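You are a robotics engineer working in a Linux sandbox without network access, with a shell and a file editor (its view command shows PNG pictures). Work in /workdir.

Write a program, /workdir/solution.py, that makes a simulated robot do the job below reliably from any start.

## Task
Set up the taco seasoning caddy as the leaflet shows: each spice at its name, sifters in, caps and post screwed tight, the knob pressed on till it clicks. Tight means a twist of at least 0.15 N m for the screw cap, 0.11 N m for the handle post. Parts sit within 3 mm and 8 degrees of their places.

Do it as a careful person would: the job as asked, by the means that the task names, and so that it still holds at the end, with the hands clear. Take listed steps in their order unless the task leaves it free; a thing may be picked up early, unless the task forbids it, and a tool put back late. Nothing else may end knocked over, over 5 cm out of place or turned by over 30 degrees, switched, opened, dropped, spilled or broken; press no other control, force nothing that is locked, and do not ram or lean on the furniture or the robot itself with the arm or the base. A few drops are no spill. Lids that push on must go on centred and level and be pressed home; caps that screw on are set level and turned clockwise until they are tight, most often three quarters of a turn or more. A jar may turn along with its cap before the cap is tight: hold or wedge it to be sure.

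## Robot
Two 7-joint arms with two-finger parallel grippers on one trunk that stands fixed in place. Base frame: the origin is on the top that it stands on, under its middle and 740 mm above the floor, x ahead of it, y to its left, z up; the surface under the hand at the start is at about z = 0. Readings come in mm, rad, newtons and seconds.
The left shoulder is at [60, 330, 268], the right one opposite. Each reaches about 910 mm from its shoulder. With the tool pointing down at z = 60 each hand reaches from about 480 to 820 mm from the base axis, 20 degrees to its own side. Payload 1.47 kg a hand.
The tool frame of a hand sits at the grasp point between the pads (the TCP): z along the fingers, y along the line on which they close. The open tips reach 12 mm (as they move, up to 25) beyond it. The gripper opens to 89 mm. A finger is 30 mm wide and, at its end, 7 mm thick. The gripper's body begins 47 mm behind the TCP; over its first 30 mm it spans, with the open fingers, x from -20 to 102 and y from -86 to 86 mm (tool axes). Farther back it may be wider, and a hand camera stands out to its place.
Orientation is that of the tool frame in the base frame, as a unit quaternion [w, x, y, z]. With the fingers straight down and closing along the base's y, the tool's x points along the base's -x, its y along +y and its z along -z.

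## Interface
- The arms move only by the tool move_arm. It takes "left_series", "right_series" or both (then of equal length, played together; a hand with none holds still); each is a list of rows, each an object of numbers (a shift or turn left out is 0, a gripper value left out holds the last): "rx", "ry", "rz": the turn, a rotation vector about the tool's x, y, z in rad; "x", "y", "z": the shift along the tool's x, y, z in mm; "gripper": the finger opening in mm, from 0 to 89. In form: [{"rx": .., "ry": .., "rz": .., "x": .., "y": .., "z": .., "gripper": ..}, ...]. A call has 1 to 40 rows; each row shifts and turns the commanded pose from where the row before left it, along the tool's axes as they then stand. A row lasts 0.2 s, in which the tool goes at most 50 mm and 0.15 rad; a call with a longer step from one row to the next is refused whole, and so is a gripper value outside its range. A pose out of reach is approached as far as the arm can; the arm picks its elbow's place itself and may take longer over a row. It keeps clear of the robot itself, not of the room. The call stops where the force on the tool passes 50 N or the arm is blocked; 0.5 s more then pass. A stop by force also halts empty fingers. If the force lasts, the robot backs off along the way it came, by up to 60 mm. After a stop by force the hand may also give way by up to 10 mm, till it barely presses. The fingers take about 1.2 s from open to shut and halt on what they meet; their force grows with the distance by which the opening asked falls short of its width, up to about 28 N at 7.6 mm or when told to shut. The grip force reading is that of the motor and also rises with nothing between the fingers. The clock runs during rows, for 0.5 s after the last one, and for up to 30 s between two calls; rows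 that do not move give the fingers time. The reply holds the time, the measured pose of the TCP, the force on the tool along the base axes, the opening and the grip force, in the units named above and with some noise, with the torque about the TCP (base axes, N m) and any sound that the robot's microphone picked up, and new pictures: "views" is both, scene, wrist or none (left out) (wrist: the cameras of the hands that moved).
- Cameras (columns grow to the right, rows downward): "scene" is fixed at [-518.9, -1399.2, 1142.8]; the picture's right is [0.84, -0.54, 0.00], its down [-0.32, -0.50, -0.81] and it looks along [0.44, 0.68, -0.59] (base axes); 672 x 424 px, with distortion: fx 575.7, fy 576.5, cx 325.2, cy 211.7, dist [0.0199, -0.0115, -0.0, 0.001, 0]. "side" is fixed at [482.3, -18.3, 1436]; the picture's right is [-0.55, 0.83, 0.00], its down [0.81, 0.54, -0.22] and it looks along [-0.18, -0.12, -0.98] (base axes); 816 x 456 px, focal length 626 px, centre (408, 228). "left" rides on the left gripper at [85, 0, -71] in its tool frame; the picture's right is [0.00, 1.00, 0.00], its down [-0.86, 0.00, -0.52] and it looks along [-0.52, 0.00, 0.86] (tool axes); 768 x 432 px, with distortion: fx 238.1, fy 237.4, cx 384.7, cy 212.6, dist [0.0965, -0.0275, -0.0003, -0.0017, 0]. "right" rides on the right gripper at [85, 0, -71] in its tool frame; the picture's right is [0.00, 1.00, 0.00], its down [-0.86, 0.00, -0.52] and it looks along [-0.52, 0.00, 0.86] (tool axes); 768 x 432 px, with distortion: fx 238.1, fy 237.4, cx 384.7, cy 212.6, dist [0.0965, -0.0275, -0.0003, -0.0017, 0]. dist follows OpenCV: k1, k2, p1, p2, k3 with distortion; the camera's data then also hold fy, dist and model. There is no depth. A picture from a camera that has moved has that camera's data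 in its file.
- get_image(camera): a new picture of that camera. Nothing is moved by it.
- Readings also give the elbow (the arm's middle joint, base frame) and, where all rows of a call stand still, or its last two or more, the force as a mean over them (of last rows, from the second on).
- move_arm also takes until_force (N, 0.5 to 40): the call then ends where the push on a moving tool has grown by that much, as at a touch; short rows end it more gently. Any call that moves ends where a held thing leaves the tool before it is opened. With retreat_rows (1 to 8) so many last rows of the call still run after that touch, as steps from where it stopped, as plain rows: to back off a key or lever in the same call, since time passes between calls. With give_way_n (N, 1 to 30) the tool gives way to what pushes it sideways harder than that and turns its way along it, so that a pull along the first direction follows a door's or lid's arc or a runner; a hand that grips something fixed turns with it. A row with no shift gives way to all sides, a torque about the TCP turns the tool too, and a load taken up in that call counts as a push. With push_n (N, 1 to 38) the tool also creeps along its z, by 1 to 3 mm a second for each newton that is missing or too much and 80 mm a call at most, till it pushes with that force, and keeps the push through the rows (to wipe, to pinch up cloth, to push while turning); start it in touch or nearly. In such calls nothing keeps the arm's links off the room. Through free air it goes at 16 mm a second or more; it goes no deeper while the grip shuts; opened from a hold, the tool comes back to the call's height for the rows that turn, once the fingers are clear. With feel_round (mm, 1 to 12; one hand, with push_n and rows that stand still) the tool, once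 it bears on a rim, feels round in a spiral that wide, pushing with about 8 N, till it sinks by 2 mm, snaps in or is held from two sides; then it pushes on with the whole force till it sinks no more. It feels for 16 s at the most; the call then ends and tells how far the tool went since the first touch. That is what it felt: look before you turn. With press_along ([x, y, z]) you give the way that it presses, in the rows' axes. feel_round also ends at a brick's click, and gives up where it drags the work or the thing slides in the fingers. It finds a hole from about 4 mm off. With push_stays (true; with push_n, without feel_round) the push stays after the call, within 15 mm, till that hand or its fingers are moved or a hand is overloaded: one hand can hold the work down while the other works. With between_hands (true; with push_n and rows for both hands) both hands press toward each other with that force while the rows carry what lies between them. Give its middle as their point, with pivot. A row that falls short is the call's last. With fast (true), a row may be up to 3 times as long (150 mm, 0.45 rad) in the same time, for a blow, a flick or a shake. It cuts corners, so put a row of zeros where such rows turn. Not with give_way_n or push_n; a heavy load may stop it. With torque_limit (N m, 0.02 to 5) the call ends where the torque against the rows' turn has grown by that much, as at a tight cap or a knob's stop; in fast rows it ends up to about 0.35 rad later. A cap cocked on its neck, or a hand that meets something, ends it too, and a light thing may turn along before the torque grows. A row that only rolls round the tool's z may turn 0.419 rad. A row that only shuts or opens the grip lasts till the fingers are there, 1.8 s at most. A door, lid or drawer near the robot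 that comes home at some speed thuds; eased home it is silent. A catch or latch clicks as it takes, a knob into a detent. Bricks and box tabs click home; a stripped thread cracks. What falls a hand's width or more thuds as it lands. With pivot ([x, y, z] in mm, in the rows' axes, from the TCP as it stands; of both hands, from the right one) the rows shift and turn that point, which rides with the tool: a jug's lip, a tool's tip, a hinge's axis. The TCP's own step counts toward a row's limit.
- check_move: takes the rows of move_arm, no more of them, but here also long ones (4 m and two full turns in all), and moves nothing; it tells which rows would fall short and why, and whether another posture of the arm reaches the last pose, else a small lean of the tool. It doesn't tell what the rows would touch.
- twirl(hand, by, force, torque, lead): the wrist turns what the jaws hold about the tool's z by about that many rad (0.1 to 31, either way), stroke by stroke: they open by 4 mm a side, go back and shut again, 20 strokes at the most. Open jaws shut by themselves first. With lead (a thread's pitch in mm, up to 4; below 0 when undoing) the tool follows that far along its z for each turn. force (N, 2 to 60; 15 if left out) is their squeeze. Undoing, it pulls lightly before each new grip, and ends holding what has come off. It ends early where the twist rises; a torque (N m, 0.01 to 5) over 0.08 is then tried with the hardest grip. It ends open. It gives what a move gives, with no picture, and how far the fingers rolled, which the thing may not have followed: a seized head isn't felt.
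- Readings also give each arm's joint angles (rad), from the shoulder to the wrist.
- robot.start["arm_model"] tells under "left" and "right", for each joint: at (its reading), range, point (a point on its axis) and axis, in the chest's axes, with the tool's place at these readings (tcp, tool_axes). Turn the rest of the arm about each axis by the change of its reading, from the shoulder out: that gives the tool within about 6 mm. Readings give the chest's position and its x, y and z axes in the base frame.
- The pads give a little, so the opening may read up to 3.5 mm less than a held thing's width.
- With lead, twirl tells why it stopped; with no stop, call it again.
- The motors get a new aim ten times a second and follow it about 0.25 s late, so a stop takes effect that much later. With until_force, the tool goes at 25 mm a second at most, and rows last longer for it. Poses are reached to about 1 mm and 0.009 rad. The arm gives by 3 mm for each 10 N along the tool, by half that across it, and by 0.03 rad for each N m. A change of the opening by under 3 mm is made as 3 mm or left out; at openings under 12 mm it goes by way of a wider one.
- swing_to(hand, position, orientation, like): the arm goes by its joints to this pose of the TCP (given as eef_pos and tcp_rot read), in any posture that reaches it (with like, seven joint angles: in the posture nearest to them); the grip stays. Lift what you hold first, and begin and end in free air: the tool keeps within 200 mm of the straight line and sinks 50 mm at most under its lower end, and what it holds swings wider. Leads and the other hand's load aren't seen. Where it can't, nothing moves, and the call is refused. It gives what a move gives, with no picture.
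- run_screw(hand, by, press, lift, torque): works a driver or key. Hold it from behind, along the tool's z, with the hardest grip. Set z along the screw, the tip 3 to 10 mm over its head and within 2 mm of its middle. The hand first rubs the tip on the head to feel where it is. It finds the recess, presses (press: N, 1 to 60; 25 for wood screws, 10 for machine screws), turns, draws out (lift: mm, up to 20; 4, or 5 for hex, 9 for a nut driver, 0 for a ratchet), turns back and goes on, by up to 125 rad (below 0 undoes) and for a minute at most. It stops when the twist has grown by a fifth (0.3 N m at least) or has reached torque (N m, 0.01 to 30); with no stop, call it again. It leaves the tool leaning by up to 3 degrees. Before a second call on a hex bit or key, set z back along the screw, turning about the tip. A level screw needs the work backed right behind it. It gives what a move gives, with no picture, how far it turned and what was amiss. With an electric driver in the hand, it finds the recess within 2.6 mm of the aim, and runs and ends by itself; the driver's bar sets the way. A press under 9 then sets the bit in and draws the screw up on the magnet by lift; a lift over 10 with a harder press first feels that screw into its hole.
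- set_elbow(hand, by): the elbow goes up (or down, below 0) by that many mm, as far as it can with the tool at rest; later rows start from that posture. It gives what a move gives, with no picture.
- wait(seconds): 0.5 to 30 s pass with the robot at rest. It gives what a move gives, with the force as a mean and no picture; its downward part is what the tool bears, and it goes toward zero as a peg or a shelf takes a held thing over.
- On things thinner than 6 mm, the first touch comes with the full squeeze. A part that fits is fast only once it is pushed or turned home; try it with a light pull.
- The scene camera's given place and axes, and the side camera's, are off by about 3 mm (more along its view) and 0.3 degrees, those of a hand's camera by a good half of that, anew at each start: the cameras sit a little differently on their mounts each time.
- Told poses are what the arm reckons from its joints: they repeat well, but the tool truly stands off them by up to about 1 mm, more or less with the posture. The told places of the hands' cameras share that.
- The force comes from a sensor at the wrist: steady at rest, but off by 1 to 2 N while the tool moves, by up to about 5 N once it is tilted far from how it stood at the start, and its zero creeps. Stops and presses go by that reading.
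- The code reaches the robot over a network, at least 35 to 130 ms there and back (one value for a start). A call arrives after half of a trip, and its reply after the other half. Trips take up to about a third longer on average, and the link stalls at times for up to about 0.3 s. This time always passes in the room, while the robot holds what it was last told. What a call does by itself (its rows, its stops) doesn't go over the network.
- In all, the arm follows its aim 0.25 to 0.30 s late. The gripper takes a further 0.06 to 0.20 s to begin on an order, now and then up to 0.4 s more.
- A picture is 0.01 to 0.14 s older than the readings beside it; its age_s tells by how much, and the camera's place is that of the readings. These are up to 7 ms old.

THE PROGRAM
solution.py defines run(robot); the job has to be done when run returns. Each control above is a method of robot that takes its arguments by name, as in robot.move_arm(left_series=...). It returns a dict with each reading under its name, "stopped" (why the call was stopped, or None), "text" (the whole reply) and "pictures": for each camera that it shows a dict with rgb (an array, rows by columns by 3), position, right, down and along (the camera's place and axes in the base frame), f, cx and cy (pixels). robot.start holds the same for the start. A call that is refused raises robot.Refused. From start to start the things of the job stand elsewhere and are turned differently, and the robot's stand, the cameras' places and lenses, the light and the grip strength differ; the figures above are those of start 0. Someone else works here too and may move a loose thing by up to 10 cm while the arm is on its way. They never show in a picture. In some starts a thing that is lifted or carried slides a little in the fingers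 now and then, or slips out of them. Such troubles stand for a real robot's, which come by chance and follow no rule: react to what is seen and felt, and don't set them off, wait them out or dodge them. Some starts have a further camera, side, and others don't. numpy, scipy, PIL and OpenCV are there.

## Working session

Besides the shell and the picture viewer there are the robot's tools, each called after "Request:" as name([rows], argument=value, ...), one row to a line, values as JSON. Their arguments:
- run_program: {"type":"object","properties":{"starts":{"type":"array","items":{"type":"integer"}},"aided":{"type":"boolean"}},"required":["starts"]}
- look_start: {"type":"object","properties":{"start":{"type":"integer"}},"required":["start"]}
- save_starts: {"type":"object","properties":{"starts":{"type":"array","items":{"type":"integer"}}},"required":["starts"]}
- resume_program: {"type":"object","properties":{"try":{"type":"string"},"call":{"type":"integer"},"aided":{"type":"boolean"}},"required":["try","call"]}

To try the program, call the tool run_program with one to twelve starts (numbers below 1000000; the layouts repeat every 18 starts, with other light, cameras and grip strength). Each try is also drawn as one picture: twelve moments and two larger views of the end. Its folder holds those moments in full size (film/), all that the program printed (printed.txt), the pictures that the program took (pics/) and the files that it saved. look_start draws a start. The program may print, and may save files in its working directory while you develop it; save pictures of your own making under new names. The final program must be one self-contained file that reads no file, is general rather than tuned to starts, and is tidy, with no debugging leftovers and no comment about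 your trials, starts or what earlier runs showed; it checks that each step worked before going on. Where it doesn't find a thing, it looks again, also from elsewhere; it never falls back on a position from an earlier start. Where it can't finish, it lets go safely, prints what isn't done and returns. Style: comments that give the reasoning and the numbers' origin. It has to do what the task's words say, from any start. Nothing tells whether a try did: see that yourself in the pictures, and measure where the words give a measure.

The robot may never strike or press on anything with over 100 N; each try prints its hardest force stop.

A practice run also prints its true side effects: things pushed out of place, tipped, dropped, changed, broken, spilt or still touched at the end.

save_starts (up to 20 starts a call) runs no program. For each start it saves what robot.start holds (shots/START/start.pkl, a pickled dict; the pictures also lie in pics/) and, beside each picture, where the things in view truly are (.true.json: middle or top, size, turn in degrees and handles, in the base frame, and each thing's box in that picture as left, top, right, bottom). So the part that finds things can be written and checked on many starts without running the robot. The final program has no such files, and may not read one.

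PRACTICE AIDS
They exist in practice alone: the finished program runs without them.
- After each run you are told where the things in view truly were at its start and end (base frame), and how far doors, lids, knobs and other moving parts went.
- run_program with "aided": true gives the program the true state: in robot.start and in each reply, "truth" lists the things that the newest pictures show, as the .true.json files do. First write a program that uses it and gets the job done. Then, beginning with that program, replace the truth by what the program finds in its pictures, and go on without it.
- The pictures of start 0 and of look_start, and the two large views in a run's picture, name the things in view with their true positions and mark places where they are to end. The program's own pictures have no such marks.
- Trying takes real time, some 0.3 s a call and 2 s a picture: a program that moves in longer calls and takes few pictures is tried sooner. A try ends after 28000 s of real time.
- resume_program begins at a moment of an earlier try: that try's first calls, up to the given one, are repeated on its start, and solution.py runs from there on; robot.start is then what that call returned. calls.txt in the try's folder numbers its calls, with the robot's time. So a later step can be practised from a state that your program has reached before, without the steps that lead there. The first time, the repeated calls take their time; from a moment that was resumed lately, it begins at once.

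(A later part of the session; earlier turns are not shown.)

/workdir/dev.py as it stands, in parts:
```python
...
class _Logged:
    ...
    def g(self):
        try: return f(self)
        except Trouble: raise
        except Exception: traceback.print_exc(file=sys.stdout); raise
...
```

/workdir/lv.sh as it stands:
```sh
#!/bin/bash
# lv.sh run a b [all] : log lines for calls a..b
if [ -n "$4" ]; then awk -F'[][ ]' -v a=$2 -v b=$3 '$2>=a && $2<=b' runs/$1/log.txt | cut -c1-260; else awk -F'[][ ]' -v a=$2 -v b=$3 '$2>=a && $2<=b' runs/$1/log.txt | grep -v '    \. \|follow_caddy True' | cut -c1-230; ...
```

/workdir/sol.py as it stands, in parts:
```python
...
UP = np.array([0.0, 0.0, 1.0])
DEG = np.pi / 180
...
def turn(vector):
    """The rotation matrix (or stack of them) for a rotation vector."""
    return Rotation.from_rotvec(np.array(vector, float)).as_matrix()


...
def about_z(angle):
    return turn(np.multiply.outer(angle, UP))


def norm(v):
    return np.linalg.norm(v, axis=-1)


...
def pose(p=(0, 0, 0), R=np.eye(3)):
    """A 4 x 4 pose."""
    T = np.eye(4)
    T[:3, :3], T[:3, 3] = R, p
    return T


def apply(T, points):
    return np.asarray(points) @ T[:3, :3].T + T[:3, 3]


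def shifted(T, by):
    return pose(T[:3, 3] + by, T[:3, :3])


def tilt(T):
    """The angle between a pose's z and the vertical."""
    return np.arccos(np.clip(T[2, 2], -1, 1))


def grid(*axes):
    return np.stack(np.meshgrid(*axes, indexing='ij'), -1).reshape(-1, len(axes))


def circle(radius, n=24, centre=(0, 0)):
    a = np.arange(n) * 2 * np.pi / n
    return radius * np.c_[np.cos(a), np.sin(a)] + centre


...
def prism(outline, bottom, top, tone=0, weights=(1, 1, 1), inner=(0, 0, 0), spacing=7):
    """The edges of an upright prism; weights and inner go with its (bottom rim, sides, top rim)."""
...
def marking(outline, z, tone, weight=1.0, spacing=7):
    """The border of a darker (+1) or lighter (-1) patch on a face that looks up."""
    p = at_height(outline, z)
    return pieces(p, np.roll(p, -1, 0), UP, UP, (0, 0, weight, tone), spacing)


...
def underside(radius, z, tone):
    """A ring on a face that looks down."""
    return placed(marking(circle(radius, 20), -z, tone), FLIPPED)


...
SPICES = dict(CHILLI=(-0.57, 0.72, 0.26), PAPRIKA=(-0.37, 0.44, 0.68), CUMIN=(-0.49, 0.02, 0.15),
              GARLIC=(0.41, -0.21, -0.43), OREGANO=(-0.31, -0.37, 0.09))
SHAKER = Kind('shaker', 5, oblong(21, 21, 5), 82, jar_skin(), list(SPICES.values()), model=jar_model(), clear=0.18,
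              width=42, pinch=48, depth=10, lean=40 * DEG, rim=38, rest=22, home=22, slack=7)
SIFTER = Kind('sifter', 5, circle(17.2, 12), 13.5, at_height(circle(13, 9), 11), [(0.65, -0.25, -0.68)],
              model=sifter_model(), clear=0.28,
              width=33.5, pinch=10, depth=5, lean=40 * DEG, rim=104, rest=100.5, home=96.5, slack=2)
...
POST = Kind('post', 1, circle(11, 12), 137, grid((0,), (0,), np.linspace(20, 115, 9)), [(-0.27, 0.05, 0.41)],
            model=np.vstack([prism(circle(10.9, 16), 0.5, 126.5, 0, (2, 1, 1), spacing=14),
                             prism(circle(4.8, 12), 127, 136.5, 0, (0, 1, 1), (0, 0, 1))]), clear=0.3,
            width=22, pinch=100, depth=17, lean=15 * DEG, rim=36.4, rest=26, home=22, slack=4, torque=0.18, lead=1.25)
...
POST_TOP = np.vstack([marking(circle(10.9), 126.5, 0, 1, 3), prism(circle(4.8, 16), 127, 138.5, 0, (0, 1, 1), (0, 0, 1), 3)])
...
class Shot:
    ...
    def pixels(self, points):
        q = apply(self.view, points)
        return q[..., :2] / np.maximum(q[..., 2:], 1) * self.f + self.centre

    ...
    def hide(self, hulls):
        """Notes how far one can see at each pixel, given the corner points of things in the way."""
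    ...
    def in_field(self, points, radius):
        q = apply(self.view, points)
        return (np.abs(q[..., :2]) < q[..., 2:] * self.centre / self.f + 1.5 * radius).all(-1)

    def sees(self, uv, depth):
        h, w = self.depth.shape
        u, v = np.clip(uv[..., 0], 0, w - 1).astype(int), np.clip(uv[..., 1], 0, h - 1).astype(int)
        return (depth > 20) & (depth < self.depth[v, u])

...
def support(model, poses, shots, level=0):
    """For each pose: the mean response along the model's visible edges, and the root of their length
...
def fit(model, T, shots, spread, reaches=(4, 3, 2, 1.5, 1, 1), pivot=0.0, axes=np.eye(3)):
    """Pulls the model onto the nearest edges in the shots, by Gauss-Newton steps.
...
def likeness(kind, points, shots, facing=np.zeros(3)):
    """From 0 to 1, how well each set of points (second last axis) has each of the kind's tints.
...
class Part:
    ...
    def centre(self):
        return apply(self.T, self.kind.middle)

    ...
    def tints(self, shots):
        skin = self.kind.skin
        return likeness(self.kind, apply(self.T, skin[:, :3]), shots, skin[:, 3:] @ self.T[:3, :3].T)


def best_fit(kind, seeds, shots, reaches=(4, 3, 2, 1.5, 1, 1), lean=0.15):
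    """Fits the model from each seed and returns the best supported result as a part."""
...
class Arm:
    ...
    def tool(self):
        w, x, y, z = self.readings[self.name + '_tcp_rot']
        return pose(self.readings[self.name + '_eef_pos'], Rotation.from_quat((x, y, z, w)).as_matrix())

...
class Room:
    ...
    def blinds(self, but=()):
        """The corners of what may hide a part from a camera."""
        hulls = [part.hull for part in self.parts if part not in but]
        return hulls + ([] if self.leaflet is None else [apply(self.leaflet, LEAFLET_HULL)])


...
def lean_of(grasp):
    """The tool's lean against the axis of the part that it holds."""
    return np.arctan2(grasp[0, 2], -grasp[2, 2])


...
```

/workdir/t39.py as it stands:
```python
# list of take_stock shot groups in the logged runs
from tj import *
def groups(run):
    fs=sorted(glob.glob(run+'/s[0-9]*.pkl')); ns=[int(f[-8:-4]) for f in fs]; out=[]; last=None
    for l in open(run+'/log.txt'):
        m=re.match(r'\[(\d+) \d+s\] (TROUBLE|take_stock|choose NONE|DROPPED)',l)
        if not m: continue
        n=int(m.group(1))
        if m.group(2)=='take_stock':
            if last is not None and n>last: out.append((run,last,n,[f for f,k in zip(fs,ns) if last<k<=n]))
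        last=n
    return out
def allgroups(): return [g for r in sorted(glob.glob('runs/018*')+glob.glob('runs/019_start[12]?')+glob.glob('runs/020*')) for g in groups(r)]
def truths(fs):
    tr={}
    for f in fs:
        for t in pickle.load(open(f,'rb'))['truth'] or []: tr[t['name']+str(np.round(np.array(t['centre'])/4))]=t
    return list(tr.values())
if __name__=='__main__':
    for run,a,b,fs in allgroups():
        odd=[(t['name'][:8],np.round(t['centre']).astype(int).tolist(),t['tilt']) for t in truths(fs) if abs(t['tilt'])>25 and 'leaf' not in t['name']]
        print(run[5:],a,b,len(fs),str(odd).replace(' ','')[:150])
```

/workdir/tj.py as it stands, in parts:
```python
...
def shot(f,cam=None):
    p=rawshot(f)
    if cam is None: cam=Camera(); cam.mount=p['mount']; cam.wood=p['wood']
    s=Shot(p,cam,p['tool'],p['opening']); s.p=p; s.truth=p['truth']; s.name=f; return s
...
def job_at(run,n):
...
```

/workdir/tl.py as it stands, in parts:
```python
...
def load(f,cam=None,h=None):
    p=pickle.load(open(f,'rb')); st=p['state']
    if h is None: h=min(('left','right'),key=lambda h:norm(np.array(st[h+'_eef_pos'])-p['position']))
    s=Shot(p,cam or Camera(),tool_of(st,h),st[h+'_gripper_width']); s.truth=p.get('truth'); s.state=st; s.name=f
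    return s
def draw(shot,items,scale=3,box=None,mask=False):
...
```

```bash
cd /workdir; cat > t40.py <<'E'
from t39 import *
G={(g[0][5:],g[1]):g for g in allgroups()}
cases=[('020_start3010',458,(590,-233,17),95),('020_start3010',477,(590,-233,17),95),('020_start3005',422,(586,-315,17),95),
 ('020_start3001',408,(223,-45,7),180),('020_start3001',475,(616,-398,7),180),('020_start3005',326,(449,-9,29),180),('020_start3010',372,(561,-164,7),180),('018_start1009',128,(409,-306,14),180),('020_start3003',427,(404,75,7),180),
 ('020_start3001',552,(603,-449,7),0),('020_start3005',361,(176,-171,7),0)]
def setup(run,a,c):
    _,a,b,fs=G[run,a]; job,p=job_at('runs/'+run,b); shots=[shot(f) for f in fs]
    for s in shots: s.hide(job.room.blinds([q for q in job.room.parts if norm(q.centre-c)<25]))
    return job,[s for s in shots if s.in_field(c,20)]
def truefit(c,tl,shots):
    seeds=np.array([pose(c+(x,y,0)-R@SIFTER.middle,R) for R in [about_z(yaw*DEG)@turn((0,tl*DEG,0)) for yaw in (range(0,360,10) if tl%180 else (0,))] for x,y in grid((-2,0,2),(-2,0,2))])
    m,r=support(SIFTER.model,seeds,shots); return best_fit(SIFTER,seeds[np.argsort(-m)[:12]],shots)
if __name__=='__main__':
  plug=prism(circle(14.4),0,7.5,-1,(1,1,0),(1,0,0)); plug[:24,8]=-0.5
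  fl=prism(circle(17.25),7.5,13.7,0,(1,1,1),(1,0,1))
  parts=dict(pb=plug[:24],ps=plug[24:],fb=fl[:24],fs=fl[24:48],ft=fl[48:],hole=marking(circle(1.75,6),13.7,1),ring=underside(10.2,0,1))
  for run,a,c,tl in cases:
    c=np.array(c,float); job,shots=setup(run,a,c); q=truefit(c,tl,shots); out=[]
    for n,m in parts.items():
        for mode in ('o','i'):
            vals=[]
            for con in (1,0):
                mm=m.copy(); mm[:,12:]=(1,con,0,0) if mode=='o' else (0,0,1,con)
                if (mode=='o' and not m[:,12].any()) or (mode=='i' and not m[:,14].any()): continue
                s,r=support(mm,q.T[None],shots); vals.append(s[0]*(r[0]**2+30)/(r[0]**2+1e-6))
            if vals and r[0]>3: out.append(f'{n}.{mode}{r[0]**2:.0f}:{vals[0]*100:.0f}/{vals[1]*100:.0f}')
    print(run[-4:],a,tl,f'q{q.quality:.2f} r{q.rating:.1f} t{tilt(q.T)/DEG:.0f}',' '.join(out))
E
python3 t40.py
```

```text
3010 458 95 q0.23 r5.3 t105 pb.o144:7/25 pb.i125:-22/22 ps.o54:-23/9 fb.o196:-21/36 fb.i133:-43/35 fs.o44:-9/27 ft.o193:-44/47 ft.i61:47/50 hole.i12:1/27 ring.i158:29/37
3010 477 95 q0.25 r7.1 t97 pb.o247:-27/44 pb.i110:-35/30 ps.o96:-6/7 fb.o355:-25/25 fb.i127:-32/27 fs.o79:-3/11 ft.o367:-17/50 ft.i234:50/45 hole.i47:18/8 ring.i147:12/44
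3005 422 95 q0.33 r7.0 t95 pb.o107:-35/47 pb.i73:-39/35 ps.o44:-46/42 fb.o143:-32/26 fb.i84:-68/60 fs.o41:-25/35 ft.o168:-36/55 ft.i65:46/51 hole.i12:2/16 ring.i98:47/52
3001 408 180 q0.50 r11.7 t177 pb.o111:-40/44 pb.i249:57/55 ps.o41:-36/25 fb.o255:-37/56 fb.i141:58/62 fs.o30:-51/58 ft.o129:-2/28 ring.i257:59/54
3001 475 180 q0.60 r15.0 t179 pb.o61:-54/58 pb.i232:60/59 ps.o31:-46/43 fb.o207:-40/64 fb.i143:67/69 fs.o24:-62/68 ft.o154:-27/57 ring.i223:66/62
3005 326 180 q0.57 r14.0 t179 pb.o78:-40/44 pb.i397:54/53 ps.o30:-44/41 fb.o310:-47/64 fb.i213:50/61 fs.o21:-34/67 ft.o209:-35/61 ring.i343:62/57
3010 372 180 q0.47 r11.3 t176 pb.o74:-39/45 pb.i187:51/51 ps.o31:-47/47 fb.o175:-40/57 fb.i150:57/60 fs.o33:-58/60 ft.o150:-13/41 ring.i187:44/47
1009 128 180 q0.57 r15.3 t177 pb.o75:-62/58 pb.i355:68/65 ps.o46:-59/52 fb.o246:-60/62 fb.i261:65/62 fs.o34:-61/46 ft.o223:-22/42 ring.i313:57/51
3003 427 180 q0.58 r16.4 t179 pb.o74:-59/58 pb.i420:61/58 ps.o38:-41/36 fb.o320:-67/71 fb.i259:62/69 fs.o30:-70/71 ft.o251:-30/44 ring.i351:59/53
3001 552 0 q0.66 r15.8 t1 pb.o52:3/31 ps.o35:-48/30 fb.o204:-66/66 fs.o30:-83/83 ft.o242:-78/80 ft.i208:-77/77 hole.i47:69/53
3005 361 0 q0.52 r11.0 t1 pb.o74:26/35 ps.o33:-37/6 fb.o146:-40/39 fs.o28:-71/65 ft.o158:-79/82 ft.i145:-79/79 hole.i29:65/46
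```

```bash
cd /workdir; ./lv.sh 020_start3008 155 330 | cut -c1-250; cat > t41.py <<'E'
from t39 import *
run='runs/020_start3008'; job,p=job_at(run,229)
for q in job.room.parts: print(q.name,q.centre.round(),round(tilt(q.T)/DEG),q.T[:3,2].round(2))
E
python3 t41.py
```

```text
[156 235s] refit CUMIN [255.3 316.4  48. ] tilt 0.0 q 0.47 last 0.30 err [ 1.3 -0.6  0. ] cumin tilt 0 tints [ 2.  6. 53.  9.  9.] 
[157 237s] take_hold CUMIN foot [11.6  0.  60.6] lean -14.8 
[159 238s] check_hold foot [11.6  0.  60.6] q 0.38 err [ 0.6 -1.3 -0.2] cumin tilt 0 
[160 244s] DROPPED CUMIN row 22/29 [253.1 -86.2 117.8]
[160 244s] TROUBLE in carry dev drop
[183 271s] seat look_again new shaker off [-2.9  4.3  2.8] tilt 5.4 q 0.13 rating 3.0 n 2 err [ 45.1 -60.9   2.6] chilli tilt 0
[183 271s] take_stock post[441,341,75]/0/r14. (45.7s)
[183 271s] choose NONE 
[228 358s] take_stock CUMI[91,-185,21]/88/r18. (46.2s)
[228 358s] choose NONE 
[228 358s] shove CUMIN (array([ 153. , -209. ,   30.5]), array([-60.6,  35. ,   0. ])) 
[229 358s] refit CUMIN [  90.5 -185.8   21. ] tilt 90.0 q 0.62 last 0.61 err [-1.5 -1.8  0. ] cumin tilt 90 tints [ 3.  7. 36.  0.  2.] 
[229 358s] shove CUMIN (array([ 151.5, -209.2,   32. ]), array([-60.6,  35. ,   0. ])) 
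[234 401s] TROUBLE in advance the CUMIN was pushed into the open
[253 422s] seat look_again new shaker off [ 0.5  3.3 -1.6] tilt 2.8 q 0.11 rating 1.8 n 2 err [ 44.7 -61.5  -1.6] chilli tilt 0
[253 422s] take_stock CUMI[318,-75,57]/92/r3 sift[223,-227,15]/1/r16 sift[209,-151,11]/18/r15 sift[290,-319,14]/1/r11 sift[301,-156,14]/2/r11 sift[424,-66,41]/92/r4 cap[383,-265,19]/2/r14 cap[383,-190,19]/1/r12 cap[448,-264,19]/2/
[253 422s] choose == CUMIN: CUMIN [318.3 -74.6  57. ] left at [309.9 -75.8  82.1] yaw 175 slant 33 play 14 straight False 
[258 460s] TROUBLE in refit the CUMIN is not where it was seen
[279 483s] seat look_again new shaker off [-1.6  3.3  1.8] tilt 3.2 q 0.07 rating 1.5 n 2 err [ 45.2 -60.7   1.8] chilli tilt 0
[279 483s] take_stock post[440,342,75]/0/r15. (42.0s)
[279 483s] choose NONE 
[324 571s] take_stock CUMI[53,-161,20]/88/r15. (46.8s)
[324 571s] choose NONE 
[324 571s] shove CUMIN (array([ 104.4, -108.7,   36.5]), array([-49.5, -49.5,   0. ])) (1.0s)
[325 571s] TROUBLE in refit the CUMIN is not where it was seen
CHILLI [279.   0.  63.] 0 [0. 0. 1.]
PAPRIKA [399. -38.  63.] 0 [0. 0. 1.]
sifter [ 300. -156.   14.] 1 [-0.   -0.02  1.  ]
sifter [ 289. -318.   14.] 2 [ 0.01 -0.04  1.  ]
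sifter [ 223. -164.   14.] 2 [ 0.02 -0.02  1.  ]
sifter [ 222. -227.   14.] 1 [0.02 0.01 1.  ]
sifter [ 172. -144.    8.] 1 [-0.01 -0.01  1.  ]
cap [ 382. -189.   19.] 1 [-0.02 -0.01  1.  ]
cap [ 447. -264.   19.] 1 [-0.01  0.    1.  ]
cap [ 382. -264.   19.] 1 [-0.02  0.    1.  ]
cap [ 336. -419.   12.] 1 [-0.    0.01  1.  ]
cap [ 491. -195.   18.] 13 [0.23 0.02 0.97]
knob [ 447. -339.   19.] 4 [ 0.04 -0.05  1.  ]
OREGANO [325.  63.  63.] 0 [0. 0. 1.]
GARLIC [399.  39.  63.] 0 [0. 0. 1.]
post [441. 341.  75.] 0 [-0.    0.01  1.  ]
CUMIN [  91. -185.   21.] 88 [ 0.27 -0.96  0.04]
```

```bash
cd /workdir; ./lv.sh 020_start3005 755 1120 | grep -v "^the\|^no \|follow_caddy" | cut -c1-220
```

```text
[759 1530s] seat inspect new cap off [ 0.5 -0.3 -4.9] tilt 1.4 q 0.50 rating 8.9 n 2 err [ 0.3 -0.   0.2] screw tilt 0
[759 1530s] choose == post: post [440.6 340.3  74.8] left at [440.6 340.5 114.3] yaw -75 slant 0 play 14 straight True 
[764 1537s] refit post [440.1 340.8  75.5] tilt 0.0 q 0.59 last 0.53 err [ 0.1  0.8 -0.5] handle tilt 0 
[767 1543s] refit post [440.  340.8  75.5] tilt 0.0 q 0.57 last 0.48 err [-0.   0.8 -0.5] handle tilt 0 
[768 1544s] take_hold post foot [ -0.8   0.  108.2] lean 0.2 
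[770 1546s] TROUBLE in check_hold the post has slid in the fingers
[794 1575s] seat look_again new post off [ 0.6 -0.2 -2.9] tilt 1.3 q 0.09 rating 1.6 n 2 err [ -45.6 -231.9   15.5] handle tilt 0
[794 1575s] take_stock post[392,234,75]/0/r23. (2.4s)
[794 1575s] choose == post: post [392.1 234.3  74.8] left at [391.9 234.2 114.2] yaw -75 slant 0 play 14 straight True 
[798 1583s] refit post [391.9 233.8  75.5] tilt 0.0 q 0.65 last 0.61 err [-0.1 -0.2 -0.5] handle tilt 0 
[801 1588s] refit post [391.5 233.9  75.5] tilt 0.0 q 0.61 last 0.52 err [-0.5 -0.1 -0.5] handle tilt 0 
[802 1589s] take_hold post foot [  0.2   0.  108. ] lean -0.1 
[804 1590s] check_hold foot [  0.2   0.  108. ] q 0.38 err [ 0.4  0.2 -0.3] handle tilt 1 
[805 1595s] DROPPED post row 13/23 [369.2  77.6 230.2]
[805 1595s] TROUBLE in carry dev drop
[826 1619s] seat look_again new post off [ 0.1 -1.9 -3.6] tilt 1.9 q 0.08 rating 1.5 n 2 err [-11.1 -19.7  43.9] handle tilt 94
[826 1619s] take_stock post[357,22,47]/94/r14. (40.9s)
[826 1619s] choose NONE 
[871 1709s] take_stock post[358,22,48]/94/r17. (114.5s)
[871 1709s] choose NONE 
[871 1709s] shove post None 
[871 1709s] shove post None 
[876 1746s] refit GARLIC [400.6  36.3  68.8] tilt 0.0 q 0.26 last 0.34 err [ 1.6 -2.7  5.8] garlic tilt 0 tints [0. 0. 4. 0. 1.] 
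[879 1750s] refit GARLIC [400.6  37.3  63. ] tilt 0.0 q 0.27 last 0.14 err [ 1.6 -1.7  0. ] garlic tilt 0 tints [0. 1. 9. 2. 5.] 
[880 1752s] take_hold GARLIC foot [ 4.1 -0.  67.4] lean -5.1 
[882 1754s] check_hold foot [ 3.9  0.  64.4] q 0.39 err [ 1.  -1.8  2.4] garlic tilt 0 
[886 1761s] TROUBLE in advance the GARLIC was taken out to get at the post
[907 1784s] seat look_again new shaker off [1.2 0.9 3.6] tilt 0.9 q 0.05 rating 0.7 n 2 err [ 1.8 78.1  3.6] paprika tilt 0
[907 1784s] take_stock GARL[411,217,48]/1/r4 post[355,23,47]/92/r14. (85.0s)
[907 1784s] choose NONE 
[907 1784s] shove post None 
[907 1784s] shove post None 
[911 1818s] refit OREGANO [324.9  63.7  63. ] tilt 0.0 q 0.30 last 0.36 err [-0.1  0.7  0. ] oregano tilt 0 tints [0. 0. 6. 2. 1.] 
[914 1822s] refit OREGANO [325.5  63.6  63. ] tilt 0.0 q 0.34 last 0.20 err [0.5 0.6 0. ] oregano tilt 0 tints [0. 0. 9. 1. 2.] 
[915 1824s] take_hold OREGANO foot [-0.3  0.  66.7] lean 0.0 
[917 1826s] check_hold foot [-0.3  0.  65.2] q 0.47 err [1.4 0.2 1.9] oregano tilt 0 
[921 1835s] TROUBLE in advance the OREGANO was taken out to get at the post
[942 1859s] seat look_again new shaker off [0.2 3.8 0.6] tilt 5.1 q 0.10 rating 1.5 n 2 err [46.  63.8  0.4] chilli tilt 0
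[942 1859s] take_stock GARL[313,493,16]/93/r5 OREG[332,316,48]/1/r4 post[355,23,47]/92/r14. (82.1s)
[942 1859s] choose == post: post [355.3  23.   47.4] right at [353.   11.   64.8] yaw 79 slant 18 play 14 straight False (1.3s)
[947 1896s] refit post [355.6  22.4  48.7] tilt 92.7 q 0.63 last 0.66 err [0.6 1.4 1.7] handle tilt 91 
[950 1901s] refit post [355.7  21.9  48.8] tilt 92.4 q 0.63 last 0.66 err [0.7 0.9 1.8] handle tilt 91 
[951 1902s] take_hold post foot [ 81.2   0.  -10.8] lean -109.9 
[953 1904s] TROUBLE in check_hold the post has slid in the fingers
[979 1940s] seat look_again new post off [-1.5  1.8  1.9] tilt 2.8 q 0.07 rating 1.2 n 2 err [-220.5  297.4   85.3] handle tilt 90
[979 1940s] take_stock GARL[313,493,16]/93/r5 OREG[332,316,48]/1/r4 post[567,-298,11]/91/r13 knob[470,-389,16]/20/r14. (81.8s)
[979 1940s] choose == OREGANO: OREGANO [332.  315.5  48.2] left at [332.  315.4  68.9] yaw 21 slant 1 play 14 straight True 
[984 1977s] refit OREGANO [331.4 315.1  48. ] tilt 0.0 q 0.39 last 0.38 err [0.4 0.1 0. ] oregano tilt 0 tints [0. 0. 3. 7. 2.] 
[987 1981s] refit OREGANO [331.8 315.1  48. ] tilt 0.0 q 0.43 last 0.30 err [0.8 0.1 0. ] oregano tilt 0 tints [0. 0. 5. 7. 4.] 
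[988 1984s] take_hold OREGANO foot [-0.2  0.  62.2] lean 0.0 
[990 1985s] check_hold foot [-0.2 -0.  60.8] q 0.45 err [0.3 0.2 1.8] oregano tilt 0 
[992 1989s] check_hold foot [-0.2 -0.  60.8] q 0.51 err [0.7 0.7 1.3] oregano tilt 0 
[994 1992s] insert shaker foot at [0.7 0.6 1.4] 
[1001 2000s] seat inspect new shaker off [0.  0.8 1.4] tilt 1.4 q 0.39 rating 3.4 n 2 err [0.7 0.7 1.4] oregano tilt 0
[1001 2000s] TROUBLE in inspect the OREGANO does not sit right
[1022 2024s] seat look_again new shaker off [0.4 0.8 0.8] tilt 1.1 q 0.37 rating 3.2 n 2 err [0.9 0.9 0.8] oregano tilt 0
[1022 2024s] take_stock post[567,-298,11]/91/r13 GARL[411,216,47]/1/r7. (39.4s)
[1022 2024s] choose == GARLIC: GARLIC [411.1 216.3  47.5] left at [410.9 216.6  68.2] yaw 30 slant 1 play 14 straight True 
[1026 2058s] refit GARLIC [411.4 216.6  48. ] tilt 0.0 q 0.30 last 0.29 err [1.4 0.6 0. ] garlic tilt 0 tints [0. 0. 3. 5. 2.] 
[1029 2063s] refit GARLIC [411.1 216.9  48. ] tilt 0.0 q 0.37 last 0.41 err [1.1 0.9 0. ] garlic tilt 0 tints [0. 0. 6. 8. 3.] 
[1030 2065s] take_hold GARLIC foot [-0.3 -0.  62.2] lean 0.2 
[1032 2066s] check_hold foot [-0.2  0.  61.1] q 0.34 err [0.5 1.3 1.3] garlic tilt 0 
[1034 2069s] check_hold foot [-0.2  0.  61.1] q 0.43 err [0.5 0.2 0.6] garlic tilt 0 
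[1036 2072s] insert shaker foot at [-0.1 -0.1  1. ] 
[1043 2079s] seat inspect new shaker off [ 0.  -0.   0.6] tilt 0.2 q 0.35 rating 3.6 n 2 err [0.7 0.5 0.6] garlic tilt 0
[1043 2079s] TROUBLE in inspect the GARLIC does not sit right
[1064 2103s] seat look_again new shaker off [-0.5 -0.5 -0.4] tilt 0.5 q 0.31 rating 2.8 n 2 err [ 0.   0.6 -0.4] garlic tilt 0
[1064 2103s] take_stock post[567,-298,11]/91/r13 GARL[314,491,18]/94/r3. (41.7s)
[1064 2103s] choose == GARLIC: GARLIC [313.6 491.   18.2] left at [320.2 486.6  31.3] yaw -21 slant 8 play 14 straight False (5.1s)
[1068 2138s] TROUBLE in refit the GARLIC is not where it was seen
[1091 2162s] seat look_again new shaker off [-0.5 -0.4 -0.4] tilt 0.5 q 0.32 rating 2.8 n 2 err [ 0.1  0.8 -0.4] garlic tilt 0
[1091 2162s] take_stock post[567,-298,11]/91/r13 GARL[451,526,20]/92/r4. (38.5s)
[1091 2162s] choose == GARLIC: GARLIC [450.7 526.4  19.9] left at [445.5 512.5  43.8] yaw -120 slant 47 play 14 straight False (5.1s)
[1095 2198s] TROUBLE in refit the GARLIC is not where it was seen
[1118 2223s] seat look_again new shaker off [-0.4 -0.4 -0.5] tilt 0.5 q 0.30 rating 2.7 n 2 err [-0.   0.6 -0.5] garlic tilt 0
[1118 2223s] take_stock post[567,-298,11]/91/r13. (39.3s)
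[1118 2223s] choose NONE 
```

```bash
cd /workdir; cat > t42.py <<'E'
from t39 import *
G={(g[0][5:],g[1]):g for g in allgroups()}
ims=[]
for a,c,name in ((886,(411,216,48),'GARLIC'),(921,(411,216,48),'GARLIC'),(921,(331,315,48),'OREGANO'),(1001,(325,63,63),'OREGANO'),(1043,(399,39,63),'GARLIC'),(1043,(279,0,63),'CHILLI'),(1043,(399,-39,63),'PAPRIKA'),(1043,(325,-63,63),'CUMIN')):
    run,a,b,fs=G['020_start3005',a]; job,p=job_at(run,b); shots=[shot(f) for f in fs]; c=np.array(c,float)
    for s in shots: s.hide(job.room.blinds([q for q in job.room.parts if norm((q.centre-c)[:2])<25]))
    q=best_fit(SHAKER,[pose(c-SHAKER.middle,about_z(y*DEG)) for y in range(0,90,15)],shots)
    sk=SHAKER.skin[9:]; side=likeness(SHAKER,apply(q.T,sk[:,:3]),shots,sk[:,3:]@q.T[:3,:3].T)
    print(a,name,f'q{q.quality:.2f} r{q.rating:.1f} raw {q.rating/np.sqrt(q.tints(shots).max()):.1f}',(q.tints(shots)*100).round(),(side*100).round())
    ss=sorted([s for s in shots if s.sees(s.pixels(c),100)],key=lambda s:norm(s.eye-c))[:6]
    ims.append(np.hstack([cv2.resize(draw(s,[],3,(c,70)),(200,200)) for s in ss]+[np.zeros((200,200,3),np.uint8)]*(6-len(ss))))
cv2.imwrite('tmp/a.png',np.vstack(ims[:5])); print(list(SPICES))
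E
python3 t42.py
```

```text
886 GARLIC q0.26 r4.5 raw 15.1 [0. 0. 4. 9. 3.] [ 0.  0.  3. 67. 13.]
921 GARLIC q0.23 r4.1 raw 13.7 [0. 0. 3. 9. 3.] [ 0.  0.  1. 74. 10.]
921 OREGANO q0.33 r4.2 raw 19.4 [0. 0. 2. 3. 5.] [ 0.  0.  1. 20. 39.]
1001 OREGANO q0.31 r4.3 raw 19.0 [0. 0. 5. 2. 1.] [ 1.  2. 32.  1. 16.]
1043 GARLIC q0.24 r4.0 raw 13.9 [0. 0. 8. 1. 1.] [ 1.  2. 52.  9. 20.]
1043 CHILLI q0.26 r3.8 raw 15.1 [1. 2. 6. 2. 1.] [ 3.  6. 18.  0.  1.]
1043 PAPRIKA q0.21 r1.9 raw 12.1 [1. 1. 3. 1. 1.] [ 7. 19.  7.  0.  0.]
1043 CUMIN q0.29 r3.4 raw 15.3 [0. 0. 4. 5. 1.] [ 2.  4. 31.  0.  2.]
['CHILLI', 'PAPRIKA', 'CUMIN', 'GARLIC', 'OREGANO']
```

View /workdir/tmp/a.png

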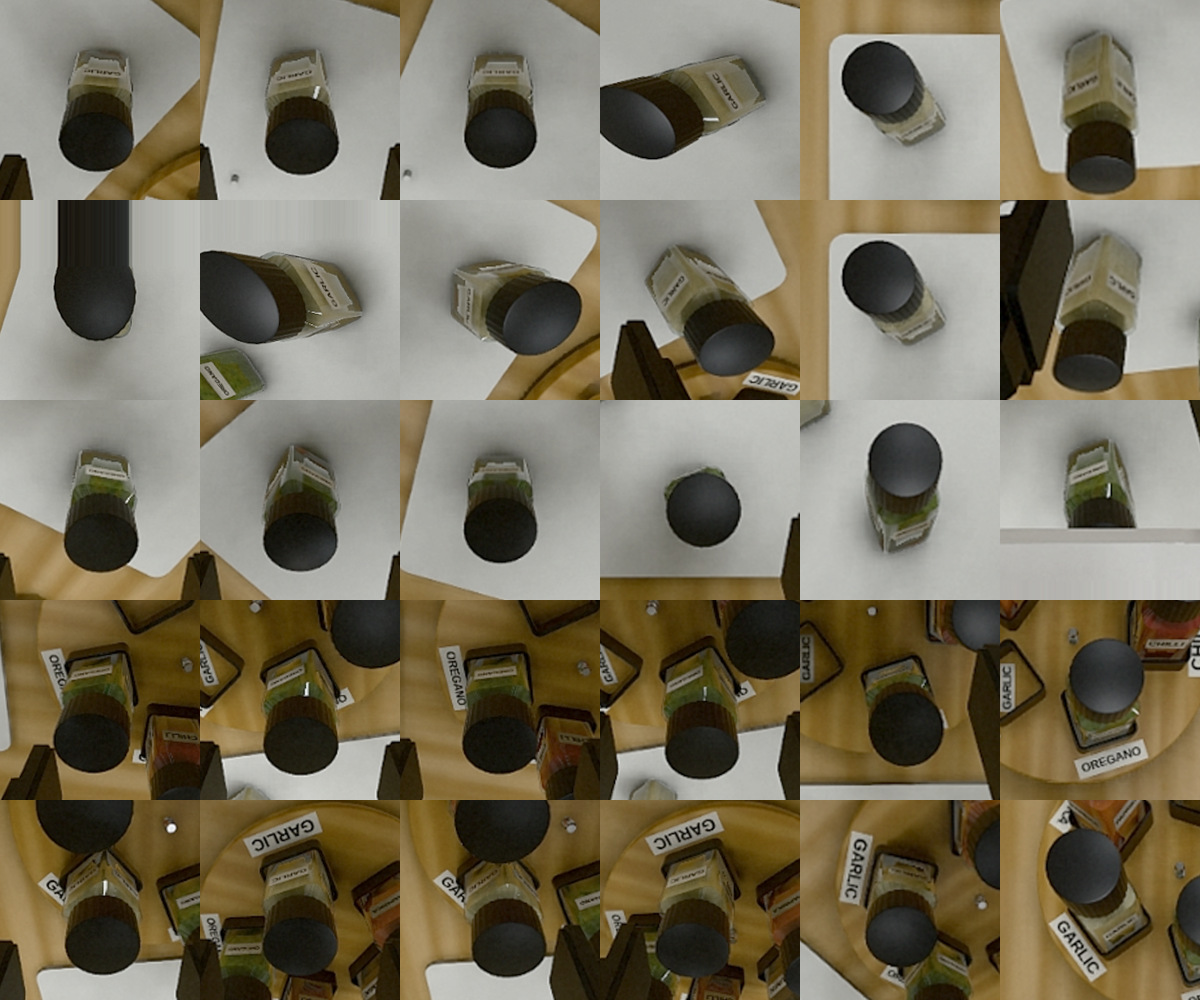

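```bash
cd /workdir; cat > t43.py <<'E'
from tj import *
ims=[]
for run in sorted(glob.glob('runs/020*')):
  for f in sorted(glob.glob(run+'/s[0-9]*.pkl')):
    p=pickle.load(open(f,'rb'))
    if p['held'] and p['held'][0]=='post':
        s=shot(f); T=s.tool@p['held'][1]; kind=POST; model=POST_TOP
        slides = np.arange(0, kind.height - kind.pinch + kind.depth - 6, 3)
        fits = np.array([fit(model, shifted(T, -d * UP), [s], (1,1,3))[0] for d in slides])
        *means, unmoved = support(model, np.array([*fits, T]), [s])[0]; i=np.argmax(means)
        t=[t for t in s.truth if 'post' in t['name']]
        print(f[9:],'true off',t and (np.array(t[0]['centre'])-apply(T,kind.middle)).round(1),'best',(fits[i]-T)[:3,3].round(1),round(means[i],2),round(unmoved,2))
        ims.append(cv2.resize(draw(s,[(model,fits[i])],3,(apply(T,(0,0,120)),35)),(300,300)))
ims+=[0*ims[0]]*(-len(ims)%5)
cv2.imwrite('tmp/a.png',np.vstack([np.hstack(ims[i:i+5]) for i in range(0,len(ims),5)]))
E
python3 t43.py
```

```text
start27/s0435.pkl true off [0.4 0.1 0.1] best [-0.2 -0.8  0.5] 0.21 0.15
start27/s0467.pkl true off [1.1 0.6 0.2] best [-0.  -0.5  0.6] 0.24 0.2
start27/s0469.pkl true off [-0.5 -0.8 -0.2] best [0.4 0.5 0.6] 0.29 0.25
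start3001/s0759.pkl true off [-0.5 -1.  -0.4] best [ 0.7 -0.  -0.1] 0.22 0.08
start3001/s0761.pkl true off [-0.   0.6  0.8] best [-0.7 -0.2 -1.4] 0.32 0.15
start3005/s0770.pkl true off [ 0.3 -0.6  0.3] best [ 0.5 -0.5  0.3] 0.19 0.19
start3005/s0804.pkl true off [-0.4 -0.2  0.3] best [ 0.7 -0.4  0. ] 0.23 0.12
start3005/s0953.pkl true off [-0.3 -0.3 -1.3] best [ -0.3   0.1 -46.3] 0.21 -0.02
start3013/s0539.pkl true off [0.2 0.8 0.4] best [-0.4 -0.5  0.2] 0.23 0.14
start3013/s0541.pkl true off [-0.2 -1.5 -0. ] best [-0.1  0.   0.3] 0.29 0.26
```

View /workdir/tmp/a.png

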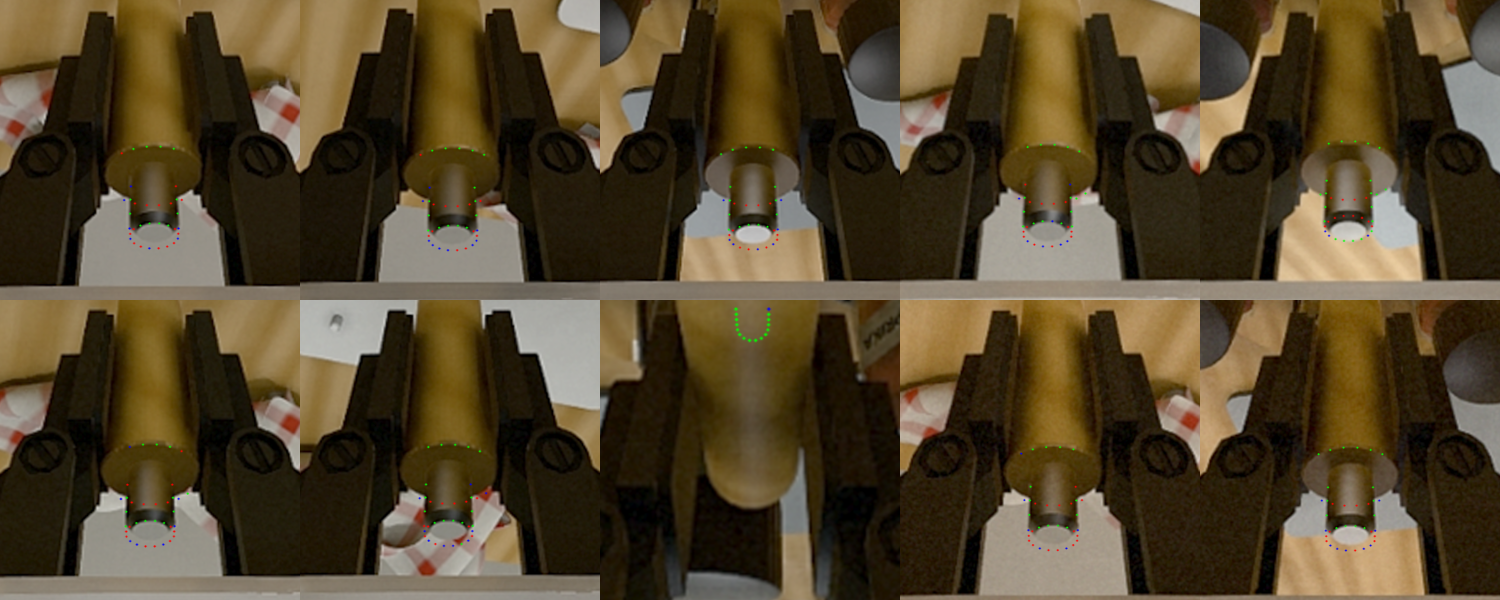

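```bash
cd /workdir; cat > t43.py <<'E'
from tj import *
data=[]
for run in sorted(glob.glob('runs/020*')):
  for f in sorted(glob.glob(run+'/s[0-9]*.pkl')):
    p=pickle.load(open(f,'rb'))
    if p['held'] and p['held'][0]=='post' and '0953' not in f:
        s=shot(f); data.append((s,s.tool@p['held'][1]))
def mk(r1,z1,r2,z2,tone=-1,w=1):
    return np.vstack([marking(circle(10.9),126.5,0,1,3),prism(circle(r1,16),129,z1,0,(0,1,0),spacing=3),marking(circle(r2,16),z2,tone,w,3)])
res=[]
for r1,r2,z2 in grid((4.5,4.8,5.1),(3.2,3.6,4.0),(136,137,138)):
    m=mk(r1,134,r2,z2); q=[support(m,fit(m,T,[s],(1,1,3))[0][None],[s])[0][0] for s,T in data]
    res.append((np.mean(q),r1,r2,z2,np.round(q,2)))
for r in sorted(res,key=lambda r:-r[0])[:6]: print(*r)
_,r1,r2,z2,_=max(res,key=lambda r:r[0]); ims=[]
for tone in (-1,0):
  m=mk(r1,134,r2,z2,tone)
  for s,T in data:
    slides=np.arange(0,48,3); fits=np.array([fit(m,shifted(T,-d*UP),[s],(1,1,3))[0] for d in slides]); q=support(m,fits,[s])[0]; dz=(fits-T)[:,2,3]
    print(tone,round(q.max(),2),(fits[q.argmax()]-T)[:3,3].round(1),'unmoved',support(m,T[None],[s])[0].round(2),'rival',q[dz<-5].max().round(2))
    if tone: ims.append(cv2.resize(draw(s,[(m,fits[q.argmax()])],5,(apply(T,(0,0,130)),20)),(300,300)))
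ims+=[0*ims[0]]*(-len(ims)%5)
cv2.imwrite('tmp/a.png',np.vstack([np.hstack(ims[i:i+5]) for i in range(0,len(ims),5)]))
E
python3 t43.py; cat t18.py | head -30
```

```text
0.27603119622895683 5.1 3.2 138.0 [0.22 0.22 0.36 0.25 0.35 0.25 0.25 0.24 0.33]
0.2735237510220638 4.8 3.2 138.0 [0.21 0.22 0.37 0.24 0.35 0.23 0.25 0.24 0.33]
0.25590379843952665 4.8 3.6 138.0 [0.17 0.18 0.39 0.2  0.37 0.19 0.25 0.19 0.36]
0.25043278149038095 5.1 3.6 138.0 [0.18 0.16 0.38 0.2  0.36 0.19 0.24 0.18 0.35]
0.2415301128132819 4.5 3.2 138.0 [0.17 0.2  0.34 0.22 0.31 0.21 0.22 0.19 0.3 ]
0.2356863827572345 4.8 4.0 138.0 [0.18 0.17 0.33 0.19 0.32 0.19 0.22 0.2  0.32]
-1 0.23 [-0.5  0.2 -0.4] unmoved [0.13] rival 0.06
-1 0.22 [-0.2  0.5 -0.1] unmoved [0.23] rival 0.07
-1 0.36 [ 0.3 -0.2  0.1] unmoved [0.31] rival 0.1
-1 0.25 [ 0.5  1.  -0.8] unmoved [0.06] rival 0.08
-1 0.35 [-0.6  0.3 -0.4] unmoved [0.18] rival 0.11
-1 0.25 [ 0.2  0.5 -0.8] unmoved [0.13] rival 0.08
-1 0.26 [ 0.5  0.6 -0.8] unmoved [0.08] rival 0.08
-1 0.24 [-0.7  0.6 -0.6] unmoved [0.08] rival 0.09
-1 0.33 [-0.2 -0.9 -0.4] unmoved [0.32] rival 0.12
0 0.25 [-0.4 -0.2 -0.1] unmoved [0.19] rival 0.05
0 0.25 [-0.1  0.3 -0. ] unmoved [0.24] rival 0.05
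0 0.37 [ 0.3 -0.2  0.1] unmoved [0.31] rival 0.06
0 0.28 [ 0.7  0.5 -0.5] unmoved [0.14] rival 0.07
0 0.36 [-0.5  0.4 -0.3] unmoved [0.19] rival 0.11
0 0.26 [ 0.3  0.1 -0.5] unmoved [0.2] rival 0.09
0 0.28 [ 0.6  0.3 -0.6] unmoved [0.11] rival 0.07
0 0.27 [-0.6  0.5 -0.5] unmoved [0.15] rival 0.05
0 0.35 [-0.1 -0.6 -0.1] unmoved [0.33] rival 0.05
from tj import *
def held_shots(kind):
    out=[]
    for run in sorted(glob.glob('runs/01[689]_start*')):
        if not os.path.exists(run+'/log.txt'): continue
        k=None
        for l in open(run+'/log.txt'):
            m=re.search(r'take_hold (\w+)',l)
            if m: k='shaker' if m.group(1).isupper() else m.group(1)
            m=re.match(r'\[(\d+) \d+s\] check_(?:slide|hold) .* q ([-\d.]+)(.*)',l)
            if m and k==kind.name: out.append((f'{run}/s{int(m.group(1)):04d}.pkl',float(m.group(2)),m.group(3)))
    return out
if __name__=='__main__':
    ims=[]
    for f,q,e in held_shots(POST):
        s=shot(f); T=s.tool@s.p['held'][1]; print(f[5:],q,e)
        ims.append(draw(s,[(POST.model,T)],3,mask=True)[420:1080,1152-190:1152+190])
    ims=[cv2.resize(i,(253,440)) for i in ims]
    r2=[]
    for kind,idx in ((SHAKER,(0,1,30)),(SIFTER,(0,20)),(CAP,(0,20)),(KNOB,(0,))):
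        h=sorted(held_shots(kind),key=lambda a:a[1])
        for i in idx:
            f,q,e=h[i]; s=shot(f); T=s.tool@s.p['held'][1]; print(f[5:],q,e)
            r2.append(cv2.resize(draw(s,[(kind.model,T)],3,mask=True)[420:1080,1152-190:1152+190],(253,440)))
    cv2.imwrite('tmp/a.png',np.vstack([np.hstack(ims[:8]),np.hstack(r2)]))
```

View /workdir/tmp/a.png

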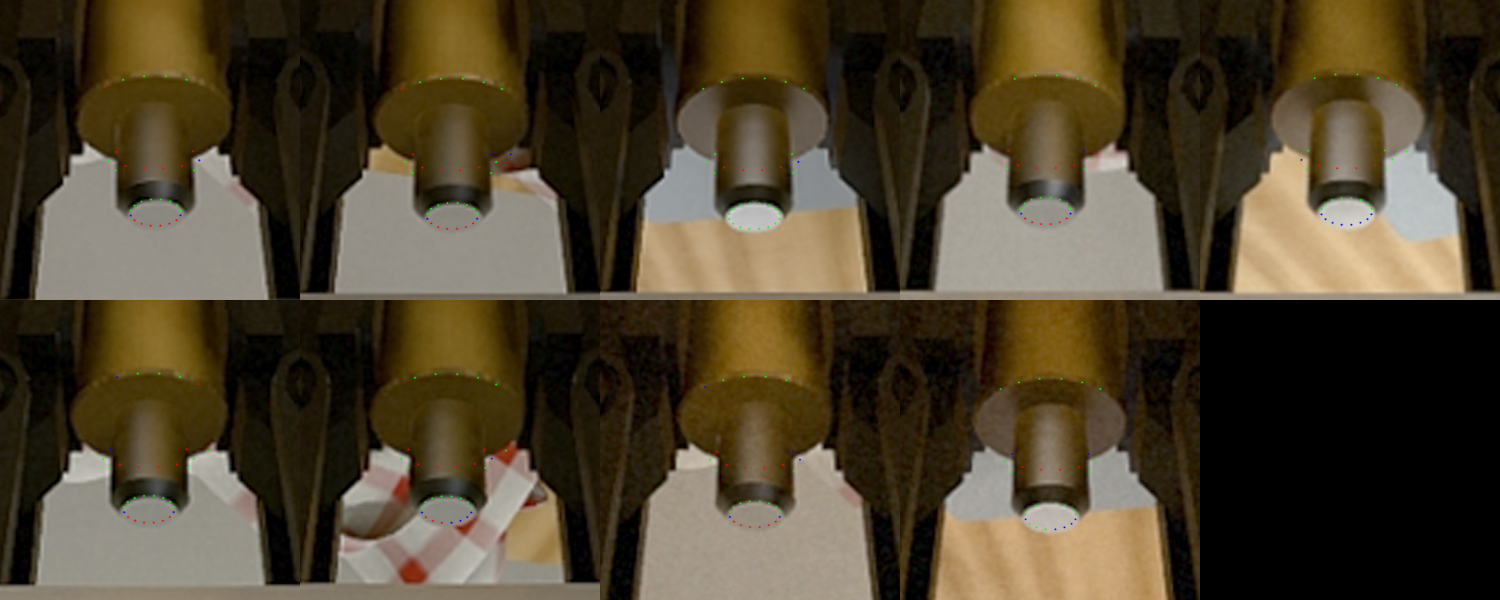

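```bash
cd /workdir; cat > t43.py <<'E'
from tj import *
data=[]
for run in sorted(glob.glob('runs/01[4689]*')+glob.glob('runs/020*')):
  if not os.path.exists(run+'/log.txt'): continue
  ns=[int(re.match(r'\[(\d+)',l).group(1)) for l in open(run+'/log.txt') if 'take_hold post' in l]
  for f in sorted(glob.glob(run+'/s[0-9]*.pkl')):
    if not any(0<int(f[-8:-4])-n<6 for n in ns): continue
    p=pickle.load(open(f,'rb'))
    if p.get('held') and p['held'][0]=='post' and abs(lean_of(p['held'][1]))<0.3:
        s=shot(f); data.append((s,s.tool@p['held'][1]))
m=np.vstack([prism(circle(10.9),120,126.5,0,(0,0,0),(0,0,1),3),prism(circle(4.9,16),129,135,0,(0,1,0),spacing=3),prism(circle(3.3,16),136,138,0,(0,0,0),(0,0,1.5),3)])
for s,T in data:
    slides=np.arange(0,48,3); fits=np.array([fit(m,shifted(T,-d*UP),[s],(1,1,3))[0] for d in slides]); q=support(m,fits,[s])[0]; dz=(fits-T)[:,2,3]; i=q.argmax()
    t=[t for t in s.truth or [] if 'post' in t['name']]
    print(s.name[5:],round(q.max(),2),(fits[i]-T)[:3,3].round(1),'true',t and (np.array(t[0]['centre'])-apply(T,POST.middle)).round(1),'unmoved',support(m,T[None],[s])[0].round(2),'rival',q[abs(dz-dz[i])>4].max().round(2))
E
python3 t43.py
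```

```text
014_start4/s0567.pkl 0.58 [-0.1 -0.4  0.7] true [-0.9 -0.2  0.4] unmoved [0.23] rival 0.15
014_start6/s0611.pkl 0.54 [-0.3  0.3  0.8] true [ 0.8 -1.   0.4] unmoved [0.3] rival 0.19
016_start5/s0446.pkl 0.5 [ 0.5 -0.2  0.5] true [ 0.2 -0.1  0.5] unmoved [0.25] rival 0.18
016_start7/s0509.pkl 0.55 [-0.1  0.4 -0.4] true [ 0.2 -1.8  1.7] unmoved [0.36] rival 0.16
018_start1009/s0462.pkl 0.56 [ 0.1  0.6 -0.4] true [0.3 1.5 0.3] unmoved [0.22] rival 0.19
018_start3/s0580.pkl 0.55 [0.2 0.5 0.3] true [0.5 0.3 0.1] unmoved [0.53] rival 0.18
018_start8/s0478.pkl 0.54 [ 0.1 -0.9 -0.7] true [-0.2 -0.4 -0.2] unmoved [0.4] rival 0.15
019_start18/s0585.pkl 0.47 [-0.3  0.5 -0.1] true [-0.7  1.  -0. ] unmoved [0.31] rival 0.18
019_start20/s0523.pkl 0.55 [ 0.3 -0.3  0.4] true [ 0.8 -0.1 -0.2] unmoved [0.32] rival 0.17
019_start27/s0555.pkl 0.4 [  0.6  -0.7 -29.9] true [ -2.8  -7.3 -27.1] unmoved [-0.01] rival 0.19
020_start27/s0435.pkl 0.43 [-0.4 -0.3  0. ] true [0.4 0.1 0.1] unmoved [0.35] rival 0.14
020_start27/s0467.pkl 0.43 [-0.2  0.1  0.1] true [1.1 0.6 0.2] unmoved [0.38] rival 0.16
020_start27/s0469.pkl 0.56 [ 0.3 -0.1  0.1] true [-0.5 -0.8 -0.2] unmoved [0.47] rival 0.19
020_start3001/s0759.pkl 0.44 [ 0.6  0.5 -0.5] true [-0.5 -1.  -0.4] unmoved [0.24] rival 0.16
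020_start3001/s0761.pkl 0.57 [-0.5  0.6 -0.1] true [-0.   0.6  0.8] unmoved [0.32] rival 0.14
020_start3005/s0770.pkl 0.42 [ 0.4 -0.1 -0.2] true [ 0.3 -0.6  0.3] unmoved [0.31] rival 0.17
020_start3005/s0804.pkl 0.44 [ 0.6  0.4 -0.6] true [-0.4 -0.2  0.3] unmoved [0.22] rival 0.15
020_start3013/s0539.pkl 0.48 [-0.6  0.3 -0.4] true [0.2 0.8 0.4] unmoved [0.3] rival 0.19
020_start3013/s0541.pkl 0.54 [-0.2 -0.8 -0.3] true [-0.2 -1.5 -0. ] unmoved [0.51] rival 0.18
```

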